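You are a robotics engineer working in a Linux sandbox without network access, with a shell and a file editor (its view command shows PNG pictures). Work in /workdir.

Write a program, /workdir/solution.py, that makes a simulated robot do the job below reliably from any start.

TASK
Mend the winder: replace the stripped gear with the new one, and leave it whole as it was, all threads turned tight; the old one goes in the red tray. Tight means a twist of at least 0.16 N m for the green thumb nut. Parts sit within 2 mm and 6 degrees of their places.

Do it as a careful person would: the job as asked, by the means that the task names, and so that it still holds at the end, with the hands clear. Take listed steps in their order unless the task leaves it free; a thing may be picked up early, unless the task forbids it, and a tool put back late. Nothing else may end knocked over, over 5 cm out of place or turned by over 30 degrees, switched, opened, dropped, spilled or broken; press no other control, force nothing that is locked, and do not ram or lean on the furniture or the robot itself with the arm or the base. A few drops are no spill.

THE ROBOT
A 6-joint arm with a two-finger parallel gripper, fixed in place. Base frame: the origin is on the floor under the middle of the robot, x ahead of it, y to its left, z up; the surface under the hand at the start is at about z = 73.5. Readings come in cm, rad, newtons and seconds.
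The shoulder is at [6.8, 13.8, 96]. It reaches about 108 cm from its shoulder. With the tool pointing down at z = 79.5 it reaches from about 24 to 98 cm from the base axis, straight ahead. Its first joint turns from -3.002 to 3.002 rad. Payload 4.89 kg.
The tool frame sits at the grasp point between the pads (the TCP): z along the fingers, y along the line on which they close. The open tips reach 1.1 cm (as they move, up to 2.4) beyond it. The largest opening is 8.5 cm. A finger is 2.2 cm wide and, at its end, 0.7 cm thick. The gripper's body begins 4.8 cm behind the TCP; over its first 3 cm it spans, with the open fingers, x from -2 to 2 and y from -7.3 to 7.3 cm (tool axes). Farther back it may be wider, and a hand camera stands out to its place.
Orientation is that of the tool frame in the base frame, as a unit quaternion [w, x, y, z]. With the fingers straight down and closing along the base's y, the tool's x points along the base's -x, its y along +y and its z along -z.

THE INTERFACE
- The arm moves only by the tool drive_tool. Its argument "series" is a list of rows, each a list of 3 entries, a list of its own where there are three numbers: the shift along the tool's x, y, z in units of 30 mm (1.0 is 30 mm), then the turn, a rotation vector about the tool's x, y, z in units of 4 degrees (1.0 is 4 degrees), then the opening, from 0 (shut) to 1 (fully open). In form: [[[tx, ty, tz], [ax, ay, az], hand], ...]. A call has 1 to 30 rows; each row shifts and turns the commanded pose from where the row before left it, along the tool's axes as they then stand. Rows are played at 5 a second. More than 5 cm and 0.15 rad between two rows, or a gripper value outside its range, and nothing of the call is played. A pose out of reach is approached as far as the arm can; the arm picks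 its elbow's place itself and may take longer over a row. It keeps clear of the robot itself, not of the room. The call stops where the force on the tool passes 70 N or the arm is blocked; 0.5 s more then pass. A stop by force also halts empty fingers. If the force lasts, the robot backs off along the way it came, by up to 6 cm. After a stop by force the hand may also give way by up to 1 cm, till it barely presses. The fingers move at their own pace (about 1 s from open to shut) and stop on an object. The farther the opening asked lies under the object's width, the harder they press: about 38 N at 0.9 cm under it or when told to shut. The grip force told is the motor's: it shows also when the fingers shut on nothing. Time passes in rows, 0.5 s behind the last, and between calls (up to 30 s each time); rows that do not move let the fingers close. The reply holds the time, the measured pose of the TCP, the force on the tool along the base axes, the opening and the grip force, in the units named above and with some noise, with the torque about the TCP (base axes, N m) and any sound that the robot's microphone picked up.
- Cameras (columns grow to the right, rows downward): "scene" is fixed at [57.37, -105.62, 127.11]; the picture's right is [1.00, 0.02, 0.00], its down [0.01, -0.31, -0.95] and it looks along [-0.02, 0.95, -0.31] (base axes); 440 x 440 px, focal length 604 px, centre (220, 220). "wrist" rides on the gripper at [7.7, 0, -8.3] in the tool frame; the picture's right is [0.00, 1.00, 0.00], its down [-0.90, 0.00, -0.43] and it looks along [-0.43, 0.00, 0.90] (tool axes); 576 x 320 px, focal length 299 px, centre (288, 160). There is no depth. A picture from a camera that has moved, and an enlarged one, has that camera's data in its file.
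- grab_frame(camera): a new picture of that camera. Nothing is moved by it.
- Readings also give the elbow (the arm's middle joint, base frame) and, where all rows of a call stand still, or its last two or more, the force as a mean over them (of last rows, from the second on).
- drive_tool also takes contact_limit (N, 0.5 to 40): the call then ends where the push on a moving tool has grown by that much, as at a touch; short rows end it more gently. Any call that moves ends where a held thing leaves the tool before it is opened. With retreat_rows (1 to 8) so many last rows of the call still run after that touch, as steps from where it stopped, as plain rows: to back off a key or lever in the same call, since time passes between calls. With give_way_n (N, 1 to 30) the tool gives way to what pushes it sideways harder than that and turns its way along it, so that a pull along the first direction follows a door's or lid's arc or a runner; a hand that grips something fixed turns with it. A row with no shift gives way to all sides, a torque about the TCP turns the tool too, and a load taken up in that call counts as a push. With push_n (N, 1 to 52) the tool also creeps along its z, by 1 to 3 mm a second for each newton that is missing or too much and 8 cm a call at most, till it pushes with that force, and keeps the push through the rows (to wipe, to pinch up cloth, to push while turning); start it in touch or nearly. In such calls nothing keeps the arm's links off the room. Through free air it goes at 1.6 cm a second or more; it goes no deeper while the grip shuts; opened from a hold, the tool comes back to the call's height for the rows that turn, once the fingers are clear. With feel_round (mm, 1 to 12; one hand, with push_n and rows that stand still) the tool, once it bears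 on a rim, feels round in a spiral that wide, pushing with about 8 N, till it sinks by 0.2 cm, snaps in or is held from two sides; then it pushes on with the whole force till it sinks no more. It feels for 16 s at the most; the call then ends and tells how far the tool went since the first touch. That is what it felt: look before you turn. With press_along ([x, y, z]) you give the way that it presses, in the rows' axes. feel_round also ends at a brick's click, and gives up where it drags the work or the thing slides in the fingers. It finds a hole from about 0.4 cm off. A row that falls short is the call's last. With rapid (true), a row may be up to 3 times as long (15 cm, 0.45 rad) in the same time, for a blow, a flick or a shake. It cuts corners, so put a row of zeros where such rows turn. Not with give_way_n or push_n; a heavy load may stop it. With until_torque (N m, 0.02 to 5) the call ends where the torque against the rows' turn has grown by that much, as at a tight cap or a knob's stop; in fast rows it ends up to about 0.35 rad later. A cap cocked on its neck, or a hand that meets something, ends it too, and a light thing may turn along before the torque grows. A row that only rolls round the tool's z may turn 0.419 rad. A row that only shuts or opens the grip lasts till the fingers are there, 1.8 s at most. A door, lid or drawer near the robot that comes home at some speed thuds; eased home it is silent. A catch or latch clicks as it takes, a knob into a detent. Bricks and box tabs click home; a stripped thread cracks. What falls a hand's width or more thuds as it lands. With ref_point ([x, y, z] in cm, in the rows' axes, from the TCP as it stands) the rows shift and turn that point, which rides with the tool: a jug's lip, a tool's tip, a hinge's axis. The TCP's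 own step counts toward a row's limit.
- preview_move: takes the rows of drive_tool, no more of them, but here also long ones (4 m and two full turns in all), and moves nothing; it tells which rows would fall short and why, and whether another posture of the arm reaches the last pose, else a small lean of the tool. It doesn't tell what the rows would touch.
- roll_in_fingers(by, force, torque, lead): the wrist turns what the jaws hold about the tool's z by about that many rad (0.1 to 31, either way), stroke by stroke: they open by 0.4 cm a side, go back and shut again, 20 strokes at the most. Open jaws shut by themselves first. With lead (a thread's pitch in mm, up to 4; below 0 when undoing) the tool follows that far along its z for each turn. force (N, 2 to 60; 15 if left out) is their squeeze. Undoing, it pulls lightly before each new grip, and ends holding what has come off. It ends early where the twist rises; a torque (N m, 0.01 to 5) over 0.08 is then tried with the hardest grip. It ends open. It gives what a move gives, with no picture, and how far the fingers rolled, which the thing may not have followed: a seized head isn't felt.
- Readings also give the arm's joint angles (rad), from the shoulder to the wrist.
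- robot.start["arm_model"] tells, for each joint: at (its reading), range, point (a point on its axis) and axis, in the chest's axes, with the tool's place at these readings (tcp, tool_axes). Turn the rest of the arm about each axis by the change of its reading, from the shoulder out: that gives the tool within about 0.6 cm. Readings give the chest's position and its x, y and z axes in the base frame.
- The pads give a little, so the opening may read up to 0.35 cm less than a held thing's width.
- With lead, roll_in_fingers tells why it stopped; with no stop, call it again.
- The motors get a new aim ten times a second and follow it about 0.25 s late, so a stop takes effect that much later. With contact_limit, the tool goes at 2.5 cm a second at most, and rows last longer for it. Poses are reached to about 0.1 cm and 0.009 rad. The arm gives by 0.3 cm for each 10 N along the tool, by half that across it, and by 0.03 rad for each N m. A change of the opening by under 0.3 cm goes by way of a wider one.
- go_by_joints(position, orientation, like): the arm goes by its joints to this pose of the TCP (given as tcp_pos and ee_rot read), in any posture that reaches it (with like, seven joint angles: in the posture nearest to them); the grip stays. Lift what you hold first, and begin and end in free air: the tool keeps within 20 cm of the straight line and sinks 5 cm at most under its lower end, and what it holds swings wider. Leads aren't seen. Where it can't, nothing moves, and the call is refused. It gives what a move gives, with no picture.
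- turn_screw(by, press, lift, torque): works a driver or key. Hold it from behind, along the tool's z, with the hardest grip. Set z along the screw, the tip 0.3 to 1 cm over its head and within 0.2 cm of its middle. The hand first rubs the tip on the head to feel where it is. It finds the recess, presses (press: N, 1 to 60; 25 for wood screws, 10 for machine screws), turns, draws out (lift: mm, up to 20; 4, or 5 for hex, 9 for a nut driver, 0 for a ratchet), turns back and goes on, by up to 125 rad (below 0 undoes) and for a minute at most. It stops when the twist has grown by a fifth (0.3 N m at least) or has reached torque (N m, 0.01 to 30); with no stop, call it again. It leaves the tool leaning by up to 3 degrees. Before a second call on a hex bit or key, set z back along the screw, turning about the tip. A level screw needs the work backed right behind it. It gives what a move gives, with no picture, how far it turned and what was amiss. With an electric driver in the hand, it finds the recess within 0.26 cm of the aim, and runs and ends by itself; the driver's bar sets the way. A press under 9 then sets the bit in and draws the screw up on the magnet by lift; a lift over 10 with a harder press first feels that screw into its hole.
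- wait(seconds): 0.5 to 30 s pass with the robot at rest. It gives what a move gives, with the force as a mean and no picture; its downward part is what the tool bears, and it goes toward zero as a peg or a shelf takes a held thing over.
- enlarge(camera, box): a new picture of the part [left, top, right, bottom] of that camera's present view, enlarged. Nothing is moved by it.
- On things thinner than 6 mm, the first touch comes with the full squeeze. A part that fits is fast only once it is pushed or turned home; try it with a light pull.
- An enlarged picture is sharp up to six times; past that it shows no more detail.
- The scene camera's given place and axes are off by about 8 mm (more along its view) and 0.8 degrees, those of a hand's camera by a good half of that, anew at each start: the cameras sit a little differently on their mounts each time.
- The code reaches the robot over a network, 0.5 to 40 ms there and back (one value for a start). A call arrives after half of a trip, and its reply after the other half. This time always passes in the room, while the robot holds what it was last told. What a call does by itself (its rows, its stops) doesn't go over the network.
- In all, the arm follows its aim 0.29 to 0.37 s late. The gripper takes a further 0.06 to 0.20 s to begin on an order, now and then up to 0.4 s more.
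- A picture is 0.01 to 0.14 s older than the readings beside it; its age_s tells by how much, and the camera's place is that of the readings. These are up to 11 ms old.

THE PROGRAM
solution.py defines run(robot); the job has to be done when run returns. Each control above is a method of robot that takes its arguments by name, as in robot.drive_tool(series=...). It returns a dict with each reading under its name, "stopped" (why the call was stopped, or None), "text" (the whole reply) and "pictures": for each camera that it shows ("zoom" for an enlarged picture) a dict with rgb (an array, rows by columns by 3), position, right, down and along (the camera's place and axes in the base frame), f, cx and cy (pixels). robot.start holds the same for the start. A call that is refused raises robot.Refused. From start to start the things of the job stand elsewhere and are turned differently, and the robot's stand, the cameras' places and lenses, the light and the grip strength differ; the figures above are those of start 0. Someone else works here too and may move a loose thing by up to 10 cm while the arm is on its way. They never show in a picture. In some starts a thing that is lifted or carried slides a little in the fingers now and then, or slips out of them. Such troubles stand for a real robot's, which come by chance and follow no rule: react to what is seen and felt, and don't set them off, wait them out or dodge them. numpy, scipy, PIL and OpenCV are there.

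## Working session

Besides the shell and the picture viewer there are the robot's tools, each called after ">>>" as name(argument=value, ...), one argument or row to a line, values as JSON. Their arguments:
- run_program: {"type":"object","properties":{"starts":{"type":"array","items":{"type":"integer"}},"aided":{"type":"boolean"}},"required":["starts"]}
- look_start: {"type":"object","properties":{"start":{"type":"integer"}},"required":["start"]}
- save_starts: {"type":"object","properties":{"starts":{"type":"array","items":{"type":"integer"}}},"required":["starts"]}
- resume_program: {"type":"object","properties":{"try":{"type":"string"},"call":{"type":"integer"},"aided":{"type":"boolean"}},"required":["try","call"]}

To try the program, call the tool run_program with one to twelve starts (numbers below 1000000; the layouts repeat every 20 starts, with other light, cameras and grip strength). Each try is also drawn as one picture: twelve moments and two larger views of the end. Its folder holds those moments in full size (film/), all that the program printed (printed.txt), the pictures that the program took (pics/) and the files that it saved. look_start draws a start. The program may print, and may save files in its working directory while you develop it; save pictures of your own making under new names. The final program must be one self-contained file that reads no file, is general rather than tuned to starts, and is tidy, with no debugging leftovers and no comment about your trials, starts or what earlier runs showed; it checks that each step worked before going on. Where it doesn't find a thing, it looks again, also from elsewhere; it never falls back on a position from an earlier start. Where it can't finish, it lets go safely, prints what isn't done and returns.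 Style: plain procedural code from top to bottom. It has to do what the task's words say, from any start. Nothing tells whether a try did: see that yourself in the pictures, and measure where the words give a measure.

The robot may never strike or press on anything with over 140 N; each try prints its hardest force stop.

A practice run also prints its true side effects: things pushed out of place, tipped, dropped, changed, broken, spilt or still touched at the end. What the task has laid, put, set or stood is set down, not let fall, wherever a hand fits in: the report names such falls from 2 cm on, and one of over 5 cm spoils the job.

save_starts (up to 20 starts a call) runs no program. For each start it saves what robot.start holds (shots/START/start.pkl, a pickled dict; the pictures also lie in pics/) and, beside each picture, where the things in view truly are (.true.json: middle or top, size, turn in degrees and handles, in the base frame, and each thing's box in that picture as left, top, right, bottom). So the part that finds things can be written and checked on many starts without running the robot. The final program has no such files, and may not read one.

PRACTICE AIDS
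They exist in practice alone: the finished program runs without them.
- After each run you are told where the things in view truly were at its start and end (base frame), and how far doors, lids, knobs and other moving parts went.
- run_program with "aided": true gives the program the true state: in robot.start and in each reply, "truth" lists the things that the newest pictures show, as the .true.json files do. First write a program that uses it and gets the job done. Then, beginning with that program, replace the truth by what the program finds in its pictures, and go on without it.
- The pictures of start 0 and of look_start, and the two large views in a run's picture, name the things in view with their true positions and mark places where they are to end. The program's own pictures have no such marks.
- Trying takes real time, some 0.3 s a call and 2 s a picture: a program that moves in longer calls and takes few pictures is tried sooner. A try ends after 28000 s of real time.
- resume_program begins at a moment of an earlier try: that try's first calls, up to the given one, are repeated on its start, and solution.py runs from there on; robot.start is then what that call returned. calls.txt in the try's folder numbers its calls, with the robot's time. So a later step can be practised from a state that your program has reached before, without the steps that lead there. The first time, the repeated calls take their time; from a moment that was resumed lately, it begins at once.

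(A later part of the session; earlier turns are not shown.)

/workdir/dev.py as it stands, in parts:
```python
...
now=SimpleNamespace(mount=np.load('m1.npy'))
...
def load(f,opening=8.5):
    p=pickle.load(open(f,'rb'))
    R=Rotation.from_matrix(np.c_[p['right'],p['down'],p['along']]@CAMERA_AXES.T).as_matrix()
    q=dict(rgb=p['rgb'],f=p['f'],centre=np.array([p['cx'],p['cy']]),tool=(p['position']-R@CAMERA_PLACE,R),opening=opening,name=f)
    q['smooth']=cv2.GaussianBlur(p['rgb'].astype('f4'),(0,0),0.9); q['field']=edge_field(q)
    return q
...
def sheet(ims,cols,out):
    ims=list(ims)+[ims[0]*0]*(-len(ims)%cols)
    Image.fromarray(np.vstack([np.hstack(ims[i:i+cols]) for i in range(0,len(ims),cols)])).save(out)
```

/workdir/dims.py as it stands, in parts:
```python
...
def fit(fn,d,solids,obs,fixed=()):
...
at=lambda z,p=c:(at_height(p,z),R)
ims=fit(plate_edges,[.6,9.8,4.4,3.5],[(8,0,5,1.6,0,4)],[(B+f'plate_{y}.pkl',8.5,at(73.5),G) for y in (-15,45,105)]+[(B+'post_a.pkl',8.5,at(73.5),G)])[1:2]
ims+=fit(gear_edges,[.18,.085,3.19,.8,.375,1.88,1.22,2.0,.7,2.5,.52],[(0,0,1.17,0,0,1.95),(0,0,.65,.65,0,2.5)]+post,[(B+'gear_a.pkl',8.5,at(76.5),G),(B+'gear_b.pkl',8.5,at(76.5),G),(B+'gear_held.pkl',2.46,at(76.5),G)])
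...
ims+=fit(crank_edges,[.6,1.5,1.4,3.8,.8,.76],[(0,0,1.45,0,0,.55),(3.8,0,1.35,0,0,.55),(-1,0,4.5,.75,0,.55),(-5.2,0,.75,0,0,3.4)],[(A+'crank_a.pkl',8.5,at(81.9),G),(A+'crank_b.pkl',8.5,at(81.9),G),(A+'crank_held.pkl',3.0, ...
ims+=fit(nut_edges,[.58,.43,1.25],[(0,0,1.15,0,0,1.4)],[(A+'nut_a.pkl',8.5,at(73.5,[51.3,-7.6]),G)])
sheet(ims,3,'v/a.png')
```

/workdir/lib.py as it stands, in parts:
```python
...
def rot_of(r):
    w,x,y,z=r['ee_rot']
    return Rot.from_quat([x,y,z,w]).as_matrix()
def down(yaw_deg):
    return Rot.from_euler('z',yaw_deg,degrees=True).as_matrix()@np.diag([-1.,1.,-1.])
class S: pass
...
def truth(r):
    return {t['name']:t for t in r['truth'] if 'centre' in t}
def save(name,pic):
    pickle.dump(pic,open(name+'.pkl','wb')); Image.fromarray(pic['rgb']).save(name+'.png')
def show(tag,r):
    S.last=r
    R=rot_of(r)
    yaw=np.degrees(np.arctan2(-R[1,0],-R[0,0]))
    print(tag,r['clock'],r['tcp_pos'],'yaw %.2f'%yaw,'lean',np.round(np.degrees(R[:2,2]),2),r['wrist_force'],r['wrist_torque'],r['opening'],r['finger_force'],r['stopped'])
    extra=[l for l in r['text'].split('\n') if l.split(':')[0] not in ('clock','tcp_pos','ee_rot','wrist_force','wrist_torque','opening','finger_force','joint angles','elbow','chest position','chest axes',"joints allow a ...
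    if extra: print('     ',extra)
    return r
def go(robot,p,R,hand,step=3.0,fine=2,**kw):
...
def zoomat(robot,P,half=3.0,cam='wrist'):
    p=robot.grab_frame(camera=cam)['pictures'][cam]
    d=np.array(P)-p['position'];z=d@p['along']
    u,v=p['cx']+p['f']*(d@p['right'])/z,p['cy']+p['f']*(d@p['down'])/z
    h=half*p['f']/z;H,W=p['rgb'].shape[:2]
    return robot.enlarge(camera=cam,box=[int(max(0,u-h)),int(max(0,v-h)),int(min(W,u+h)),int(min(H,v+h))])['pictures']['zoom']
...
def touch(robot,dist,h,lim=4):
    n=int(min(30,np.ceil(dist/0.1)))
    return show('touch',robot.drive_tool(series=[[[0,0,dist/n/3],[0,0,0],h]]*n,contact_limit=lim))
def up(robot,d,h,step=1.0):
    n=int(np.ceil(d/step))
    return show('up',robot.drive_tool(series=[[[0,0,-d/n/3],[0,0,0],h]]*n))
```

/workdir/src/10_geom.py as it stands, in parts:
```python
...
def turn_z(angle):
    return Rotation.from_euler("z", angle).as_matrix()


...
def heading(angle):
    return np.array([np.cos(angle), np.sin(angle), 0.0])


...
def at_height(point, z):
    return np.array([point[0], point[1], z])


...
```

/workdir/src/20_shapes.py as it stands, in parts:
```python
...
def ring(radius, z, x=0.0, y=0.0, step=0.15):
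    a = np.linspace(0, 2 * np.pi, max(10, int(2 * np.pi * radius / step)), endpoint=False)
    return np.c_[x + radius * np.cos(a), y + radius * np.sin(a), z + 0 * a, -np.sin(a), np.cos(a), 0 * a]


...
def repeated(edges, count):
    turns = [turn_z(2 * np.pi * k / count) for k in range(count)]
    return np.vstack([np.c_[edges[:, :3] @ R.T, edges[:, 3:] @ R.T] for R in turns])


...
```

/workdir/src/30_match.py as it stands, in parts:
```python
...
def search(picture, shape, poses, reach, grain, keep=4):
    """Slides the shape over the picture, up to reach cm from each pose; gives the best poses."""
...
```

View /workdir/v/a.png

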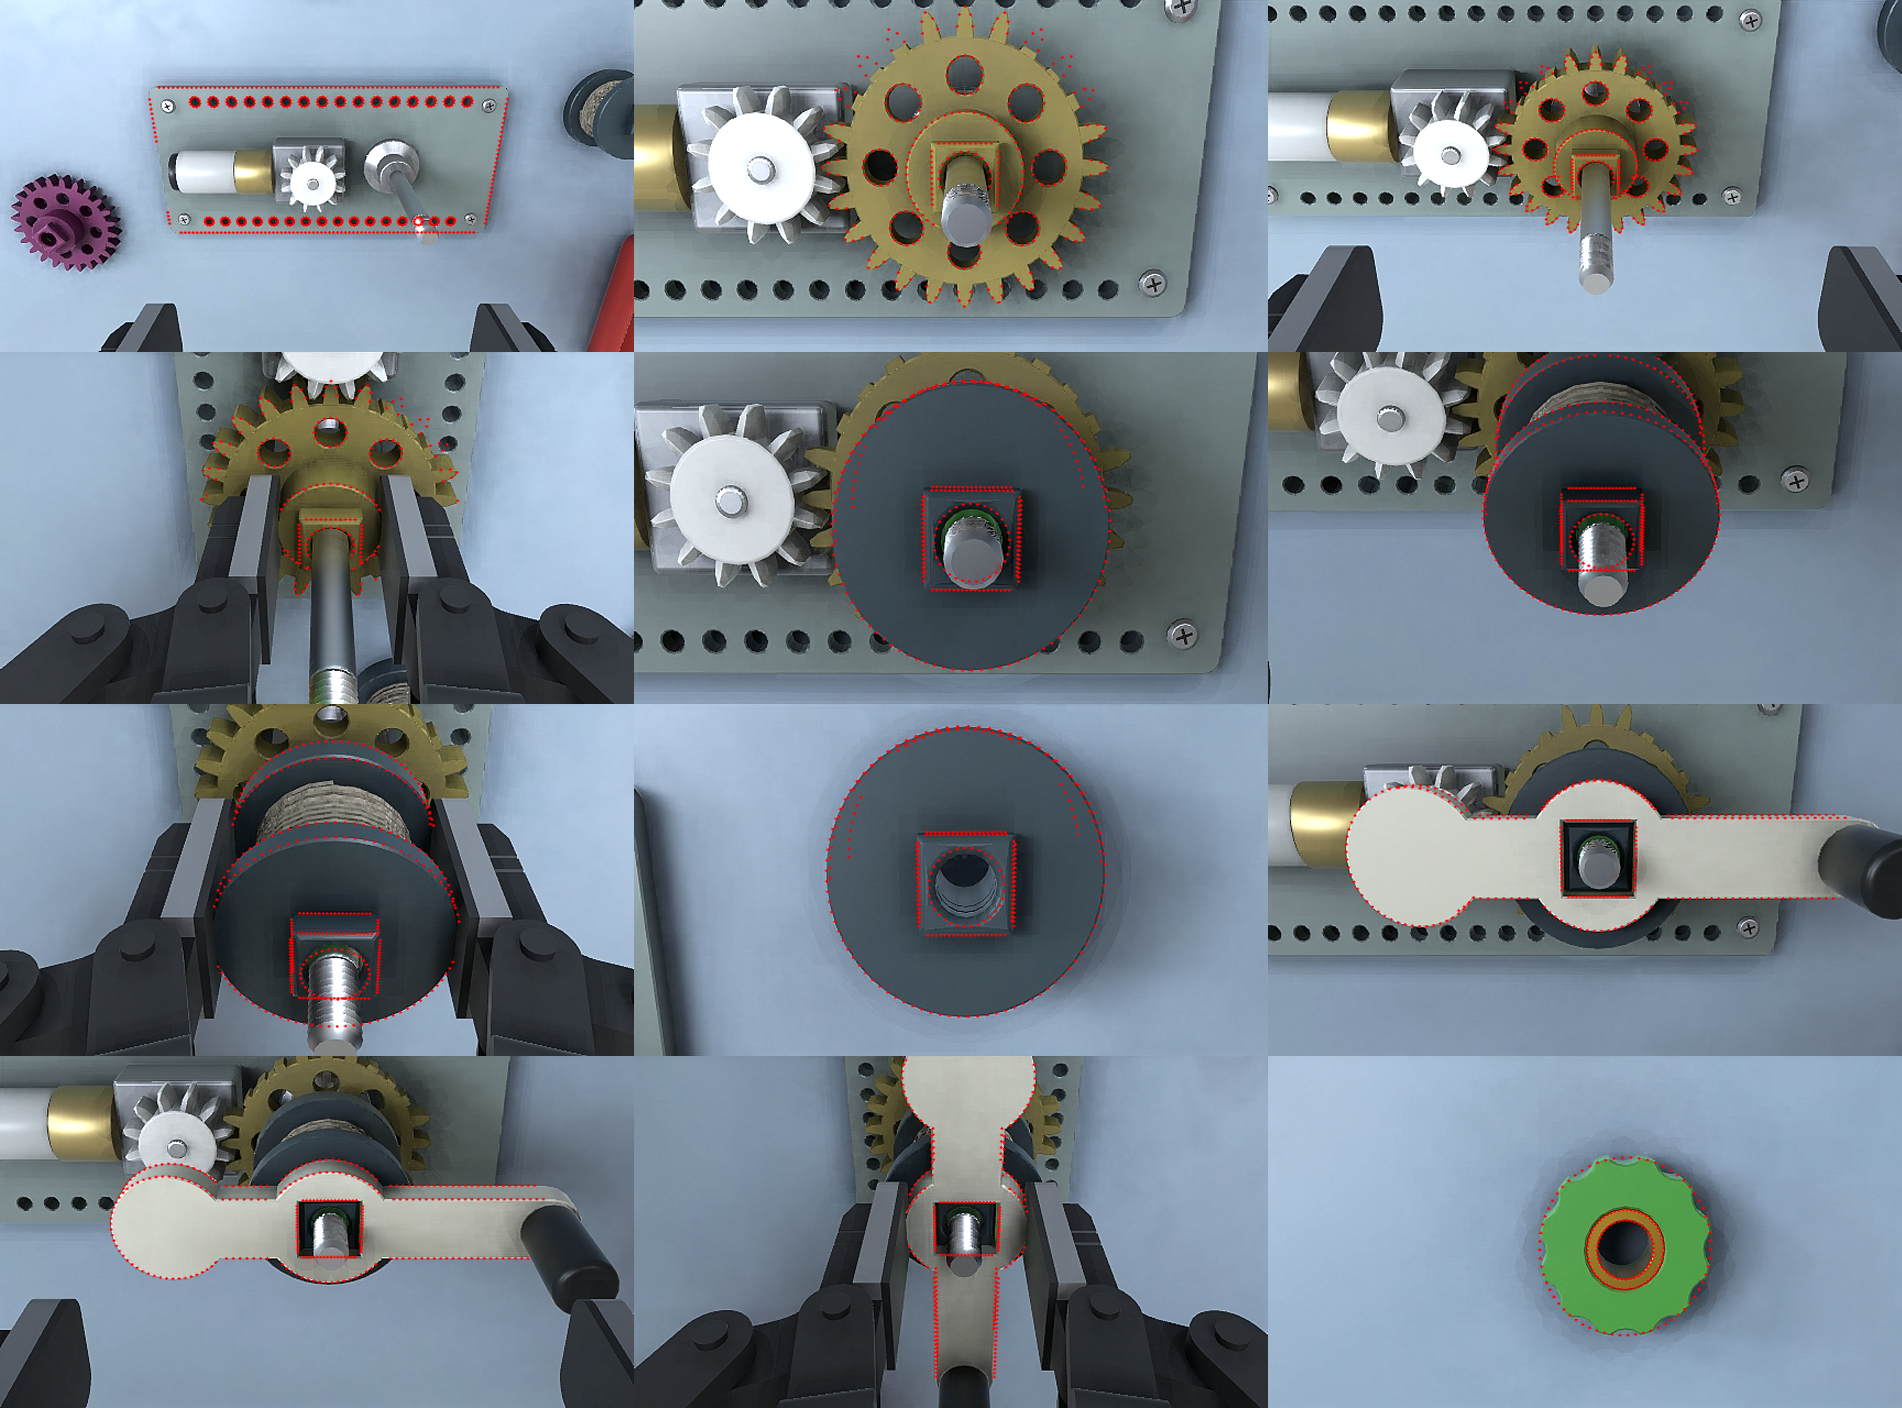

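```bash
cd /workdir; cat runs/005_start0/calls.txt | sed -n 25,45p | tr '\n' ';'; cat lib.py > solution.py; cat >> solution.py <<'EOF'

def run(robot):
    S.last=robot.start
    c=np.array([56.35,2.67,0])
    up(robot,3,0)
    go(robot,c+[0,0,88],down(45),0,fine=3)
    r=S.last
    for tgt,lean in (([90,-20,77],0),([96,-20,77],0),([100,-30,77],0),([100,-30,77],25)):
        R=down(-17)@Rot.from_euler('y',-lean,degrees=True).as_matrix();R0=rot_of(r)
        q=robot.preview_move(series=[[(R0.T@(np.array(tgt)-r['tcp_pos'])/3).tolist(),(np.degrees(Rot.from_matrix(R0.T@R).as_rotvec())/4).tolist(),0]])
        print({k:v for k,v in q.items() if k not in('truth',)})
    save('nut_over',zoomat(robot,c+[0,0,86.5],3))
    touch(robot,2.5,0,3)
    def T(n): print('   ',truth(robot.grab_frame(camera='wrist')).get(n))
    T('green thumb nut')
    show('press',robot.drive_tool(series=[[[0,0,0],[0,0,0],0]]*5,push_n=4))
    T('green thumb nut')
    save('nut_on',zoomat(robot,c+[0,0,84],3,'scene'))
    show('roll',robot.roll_in_fingers(by=6.28,lead=1.25,force=20,torque=0.25)); T('green thumb nut')
    save('nut_on2',zoomat(robot,c+[0,0,84],3,'scene'))
    for i in range(3):
        r=show('roll',robot.roll_in_fingers(by=31,lead=1.25,force=20,torque=0.25)); T('green thumb nut')
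        if r['stopped']: break
    save('nut_on3',zoomat(robot,c+[0,0,84],3,'scene'))
EOF
```

```text
25 221.1 s drive_tool;26 224.3 s drive_tool;27 224.3 s grab_frame;28 224.3 s enlarge;29 226.1 s drive_tool;30 226.9 s drive_tool;31 229.7 s drive_tool;32 230.9 s drive_tool;33 234.3 s drive_tool;34 234.4 s grab_frame;35 235.8 s drive_tool;36 236.8 s wait;37 236.8 s grab_frame;38 236.9 s enlarge;39 238.4 s drive_tool;40 240.3 s drive_tool;41 241.3 s wait;42 241.3 s grab_frame;43 241.3 s enlarge;44 242.7 s drive_tool;45 243.7 s wait;
```

>>> resume_program(
  try="004_start0",
  call=24,
  aided=true,
)

```text
start 0: the program ran to its end; ended at 386 s after 26 calls; force stops 0; side effects: none; picture: runs/007_start0/film.png
truly, at the start (base frame, cm): new gear middle [73.4, -8.7, 74.8], turned -101.0 degrees; string drum middle [56.4, 2.7, 80.5], turned -45.0 degrees; hand crank middle [56.1, 3.0, 83.6], turned -45.0 degrees; green thumb nut middle [56.4, 2.7, 83.5], turned -45.0 degrees; stripped gear middle [56.4, 2.7, 77.8], turned -45.0 degrees; red tray top [47.9, 25.3, 73.9], turned -45.0 degrees; red tray middle [47.9, 25.3, 74.9], turned -45.0 degrees; winder leaflet middle [73.6, 26.3, 86.8], turned -49.0 degrees
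truly, at the end (base frame, cm): new gear middle [73.4, -8.7, 74.8], turned -101.0 degrees; string drum middle [56.4, 2.7, 80.5], turned -45.0 degrees; hand crank middle [56.1, 3.0, 83.6], turned -45.0 degrees; green thumb nut middle [56.4, 2.7, 83.5], turned 28.0 degrees; stripped gear middle [56.4, 2.7, 77.8], turned -45.0 degrees; red tray top [47.9, 25.3, 73.9], turned -45.0 degrees; red tray middle [47.9, 25.3, 74.9], turned -45.0 degrees; winder leaflet middle [73.6, 26.3, 86.8], turned -49.0 degrees
': None, 'text': 'every row is in reach', 'every row is in reach': '', 'pictures': {}}
{'stopped': None, 'text': 'would fall short: row 1 (row 1: joint 3 at its end (1 is at the shoulder); short by 7.0 cm and 0.122 rad; no clear posture reaches the last pose from here)', 'would fall short': 'row 1 (row 1: joint 3 at its end (1 is at the shoulder); short by 7.0 cm and 0.122 rad; no clear posture reaches the last pose from here)', 'pictures': {}}
{'stopped': None, 'text': 'every row is in reach', 'every row is in reach': '', 'pictures': {}}
touch 229.7 [56.31, 2.68, 86.69] yaw 44.77 lean [0.11 0.04] [0.2, -0.1, 0.7] [0.02, -0.01, 0.02] 2.61 37.6 stopped in row 16: the force on the tool changed by as much as was asked; the commanded pose now lies on the row's line, as far along as the tool got
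      ["stopped in row 16: the force on the tool changed by as much as was asked; the commanded pose now lies on the row's line, as far along as the tool got"]
    {'name': 'green thumb nut', 'centre': [56.3, 2.7, 84.7], 'size': [2.6, 2.6, 1.5], 'yaw': 46.0, 'tilt': 0, 'foot_top_z': [83.9, 85.5]}
press 231.4 [56.36, 2.69, 86.39] yaw 44.77 lean [0.21 0.09] [4.9, 0.7, 0.0] [0.0, -0.14, -0.01] 2.61 37.8 None
      ['mean force: [2.91, -0.08, 0.8]']
    {'name': 'green thumb nut', 'centre': [56.4, 2.7, 84.4], 'size': [2.6, 2.6, 1.5], 'yaw': 45.0, 'tilt': 1, 'foot_top_z': [83.6, 85.2]}
roll 251.3 [56.4, 2.68, 86.23] yaw -134.35 lean [0.47 0.07] [0.5, 0.0, -0.2] [-0.03, -0.03, 0.0] 3.89 0.0 None
      ['mean force: [-0.05, 0.15, 0.0]', 'fingers rolled: 6.283', 'strokes: 3']
    {'name': 'green thumb nut', 'centre': [56.4, 2.7, 84.2], 'size': [2.6, 2.6, 1.5], 'yaw': 46.0, 'tilt': 0, 'foot_top_z': [83.4, 84.9]}
roll 314.5 [56.42, 2.68, 86.06] yaw -164.26 lean [-0.47  0.05] [0.4, -1.0, 0.6] [-0.02, 0.02, 0.04] 3.89 0.0 None
      ['mean force: [0.06, 0.12, 0.03]', 'fingers rolled: 16.232', 'strokes: 6']
    {'name': 'green thumb nut', 'centre': [56.4, 2.7, 83.8], 'size': [2.6, 2.6, 1.5], 'yaw': -163.0, 'tilt': 0, 'foot_top_z': [83.1, 84.6]}
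roll 385.8 [56.43, 2.61, 85.85] yaw -97.70 lean [-0.14  0.33] [-0.6, 0.3, -0.7] [-0.02, -0.03, -0.01] 3.89 0.0 the twist at the wrist rose to the torque asked for
      ['mean force: [0.0, 0.05, -0.06]', 'fingers rolled: 14.748', 'strokes: 7', 'stopped: the twist at the wrist rose to the torque asked for']
    {'name': 'green thumb nut', 'centre': [56.4, 2.7, 83.5], 'size': [2.6, 2.6, 1.5], 'yaw': 28.0, 'tilt': 0, 'foot_top_z': [82.8, 84.3]}
```

```bash
cd /workdir; cat > nutfit.py <<'EOF'
exec(open('dims.py').read().split("ims=fit(plate")[0])
now.mount[2]-=0.1
def nut_edges(d):
    a=np.radians([-42,-21,0,21,42])
    def outline(z):
        flute=np.c_[d[2]+d[3]-d[3]*np.cos(a),d[3]*np.sin(a),z+0*a,np.sin(a),np.cos(a),0*a]
        lobe=np.r_[heading(np.pi/12)*d[4]+[0,0,z],heading(np.pi/12+np.pi/2)]
        return repeated(np.vstack([flute,lobe]),12)
    return np.vstack([ring(d[0],1.5,step=0.08),ring(d[1],1.5,step=0.08),outline(d[5]),outline(d[6])])
sol=[(0,0,1.15,0,0.25,1.42)]
obs=[(A+'nut_a.pkl',8.5,(at_height([51.2,-7.66],73.5),turn_z(np.radians(46))),G),(A+'nut_held.pkl',2.6,None,[.1,.1,.1,.02,.02,.02]),('runs/007_start0/nut_over.pkl',2.6,None,[.1,.1,.1,.02,.02,.02])]
d=[.57,.42,1.19,.3,1.3,1.46,.3]
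for i,(f,o,p,fr) in enumerate(obs):
    pic=load(f,o)
    if p is None: p=(pic['tool'][0]-[0,0,2.75],0)
    obs[i]=(f,o,search(pic,dict(edges=nut_edges(d),solids=sol,height=1.5),[(p[0],turn_z(np.radians(a))) for a in range(0,30,3)],0.4,0.04)[0],fr)
    print(pic['tool'][0])
ims=fit(nut_edges,d,sol,obs)
sheet(ims,3,'v/a.png')
EOF
python3 nutfit.py; python3 - <<'EOF'
import pickle,json,numpy as np
np.set_printoptions(precision=2,suppress=True,linewidth=170)
for s in range(20):
    d=pickle.load(open(f'/workdir/shots/{s}/start.pkl','rb'))
    for c in ('wrist',):
        T={t['name']:t for t in json.load(open(f'/workdir/shots/{s}/pics/000_{c}.true.json'))['things'] if 'centre' in t}
        p=d['pictures'][c];out=[]
        if 'green thumb nut' not in T: continue
        def col(P,r=1):
            q=np.array(P)-p['position'];w=q@p['along'];u=int(p['cx']+p['f']*(q@p['right'])/w);v=int(p['cy']+p['f']*(q@p['down'])/w)
            return np.median(p['rgb'][max(v-r,0):v+r+1,max(u-r,0):u+r+1].reshape(-1,3),axis=0) if 0<u<576 and 0<v<320 else None
        n=np.array(T['green thumb nut']['centre'])
        def best(name,f):
            if name not in T: return None
            l,t,r,b=T[name]['box'];px=p['rgb'][max(t,0):b,max(l,0):r].reshape(-1,3).astype(float)+2
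            if not len(px): return None
            sc=f(px);return np.median(px[sc>np.percentile(sc,70)],axis=0)-2
        print(s,'table',col([n[0]-9,n[1]-4,73.5],3),'nut',best('green thumb nut',lambda x:x[:,1]/(x[:,0]+x[:,2])),'gear',best('new gear',lambda x:x[:,0]/x[:,1]),'tray',best('red tray',lambda x:x[:,0]/x[:,1]))
EOF
```

```text
[55.68  -3.738 80.825]
[51.369 -7.982 89.936]
[56.264  2.692 87.991]
nut_edges [0.569 0.425 1.18  0.417 1.285 1.51  0.361] 0.21755102534824722
    runs/005_start0/nut_a.pkl [51.202 -7.653 73.5  ] 15.93 0.0 0.67
    runs/005_start0/nut_held.pkl [51.323 -8.041 87.128] 16.35 0.07 0.73
    runs/007_start0/nut_over.pkl [56.217  2.637 85.189] 16.06 0.16 0.73
0 table [138. 154. 173.] nut [ 78. 130.  73.] gear [63. 38. 56.] tray [113.  35.  33.]Traceback (most recent call last):
  File "<stdin>", line 18, in <module>
  File "<stdin>", line 15, in best
KeyError: 'box'
```

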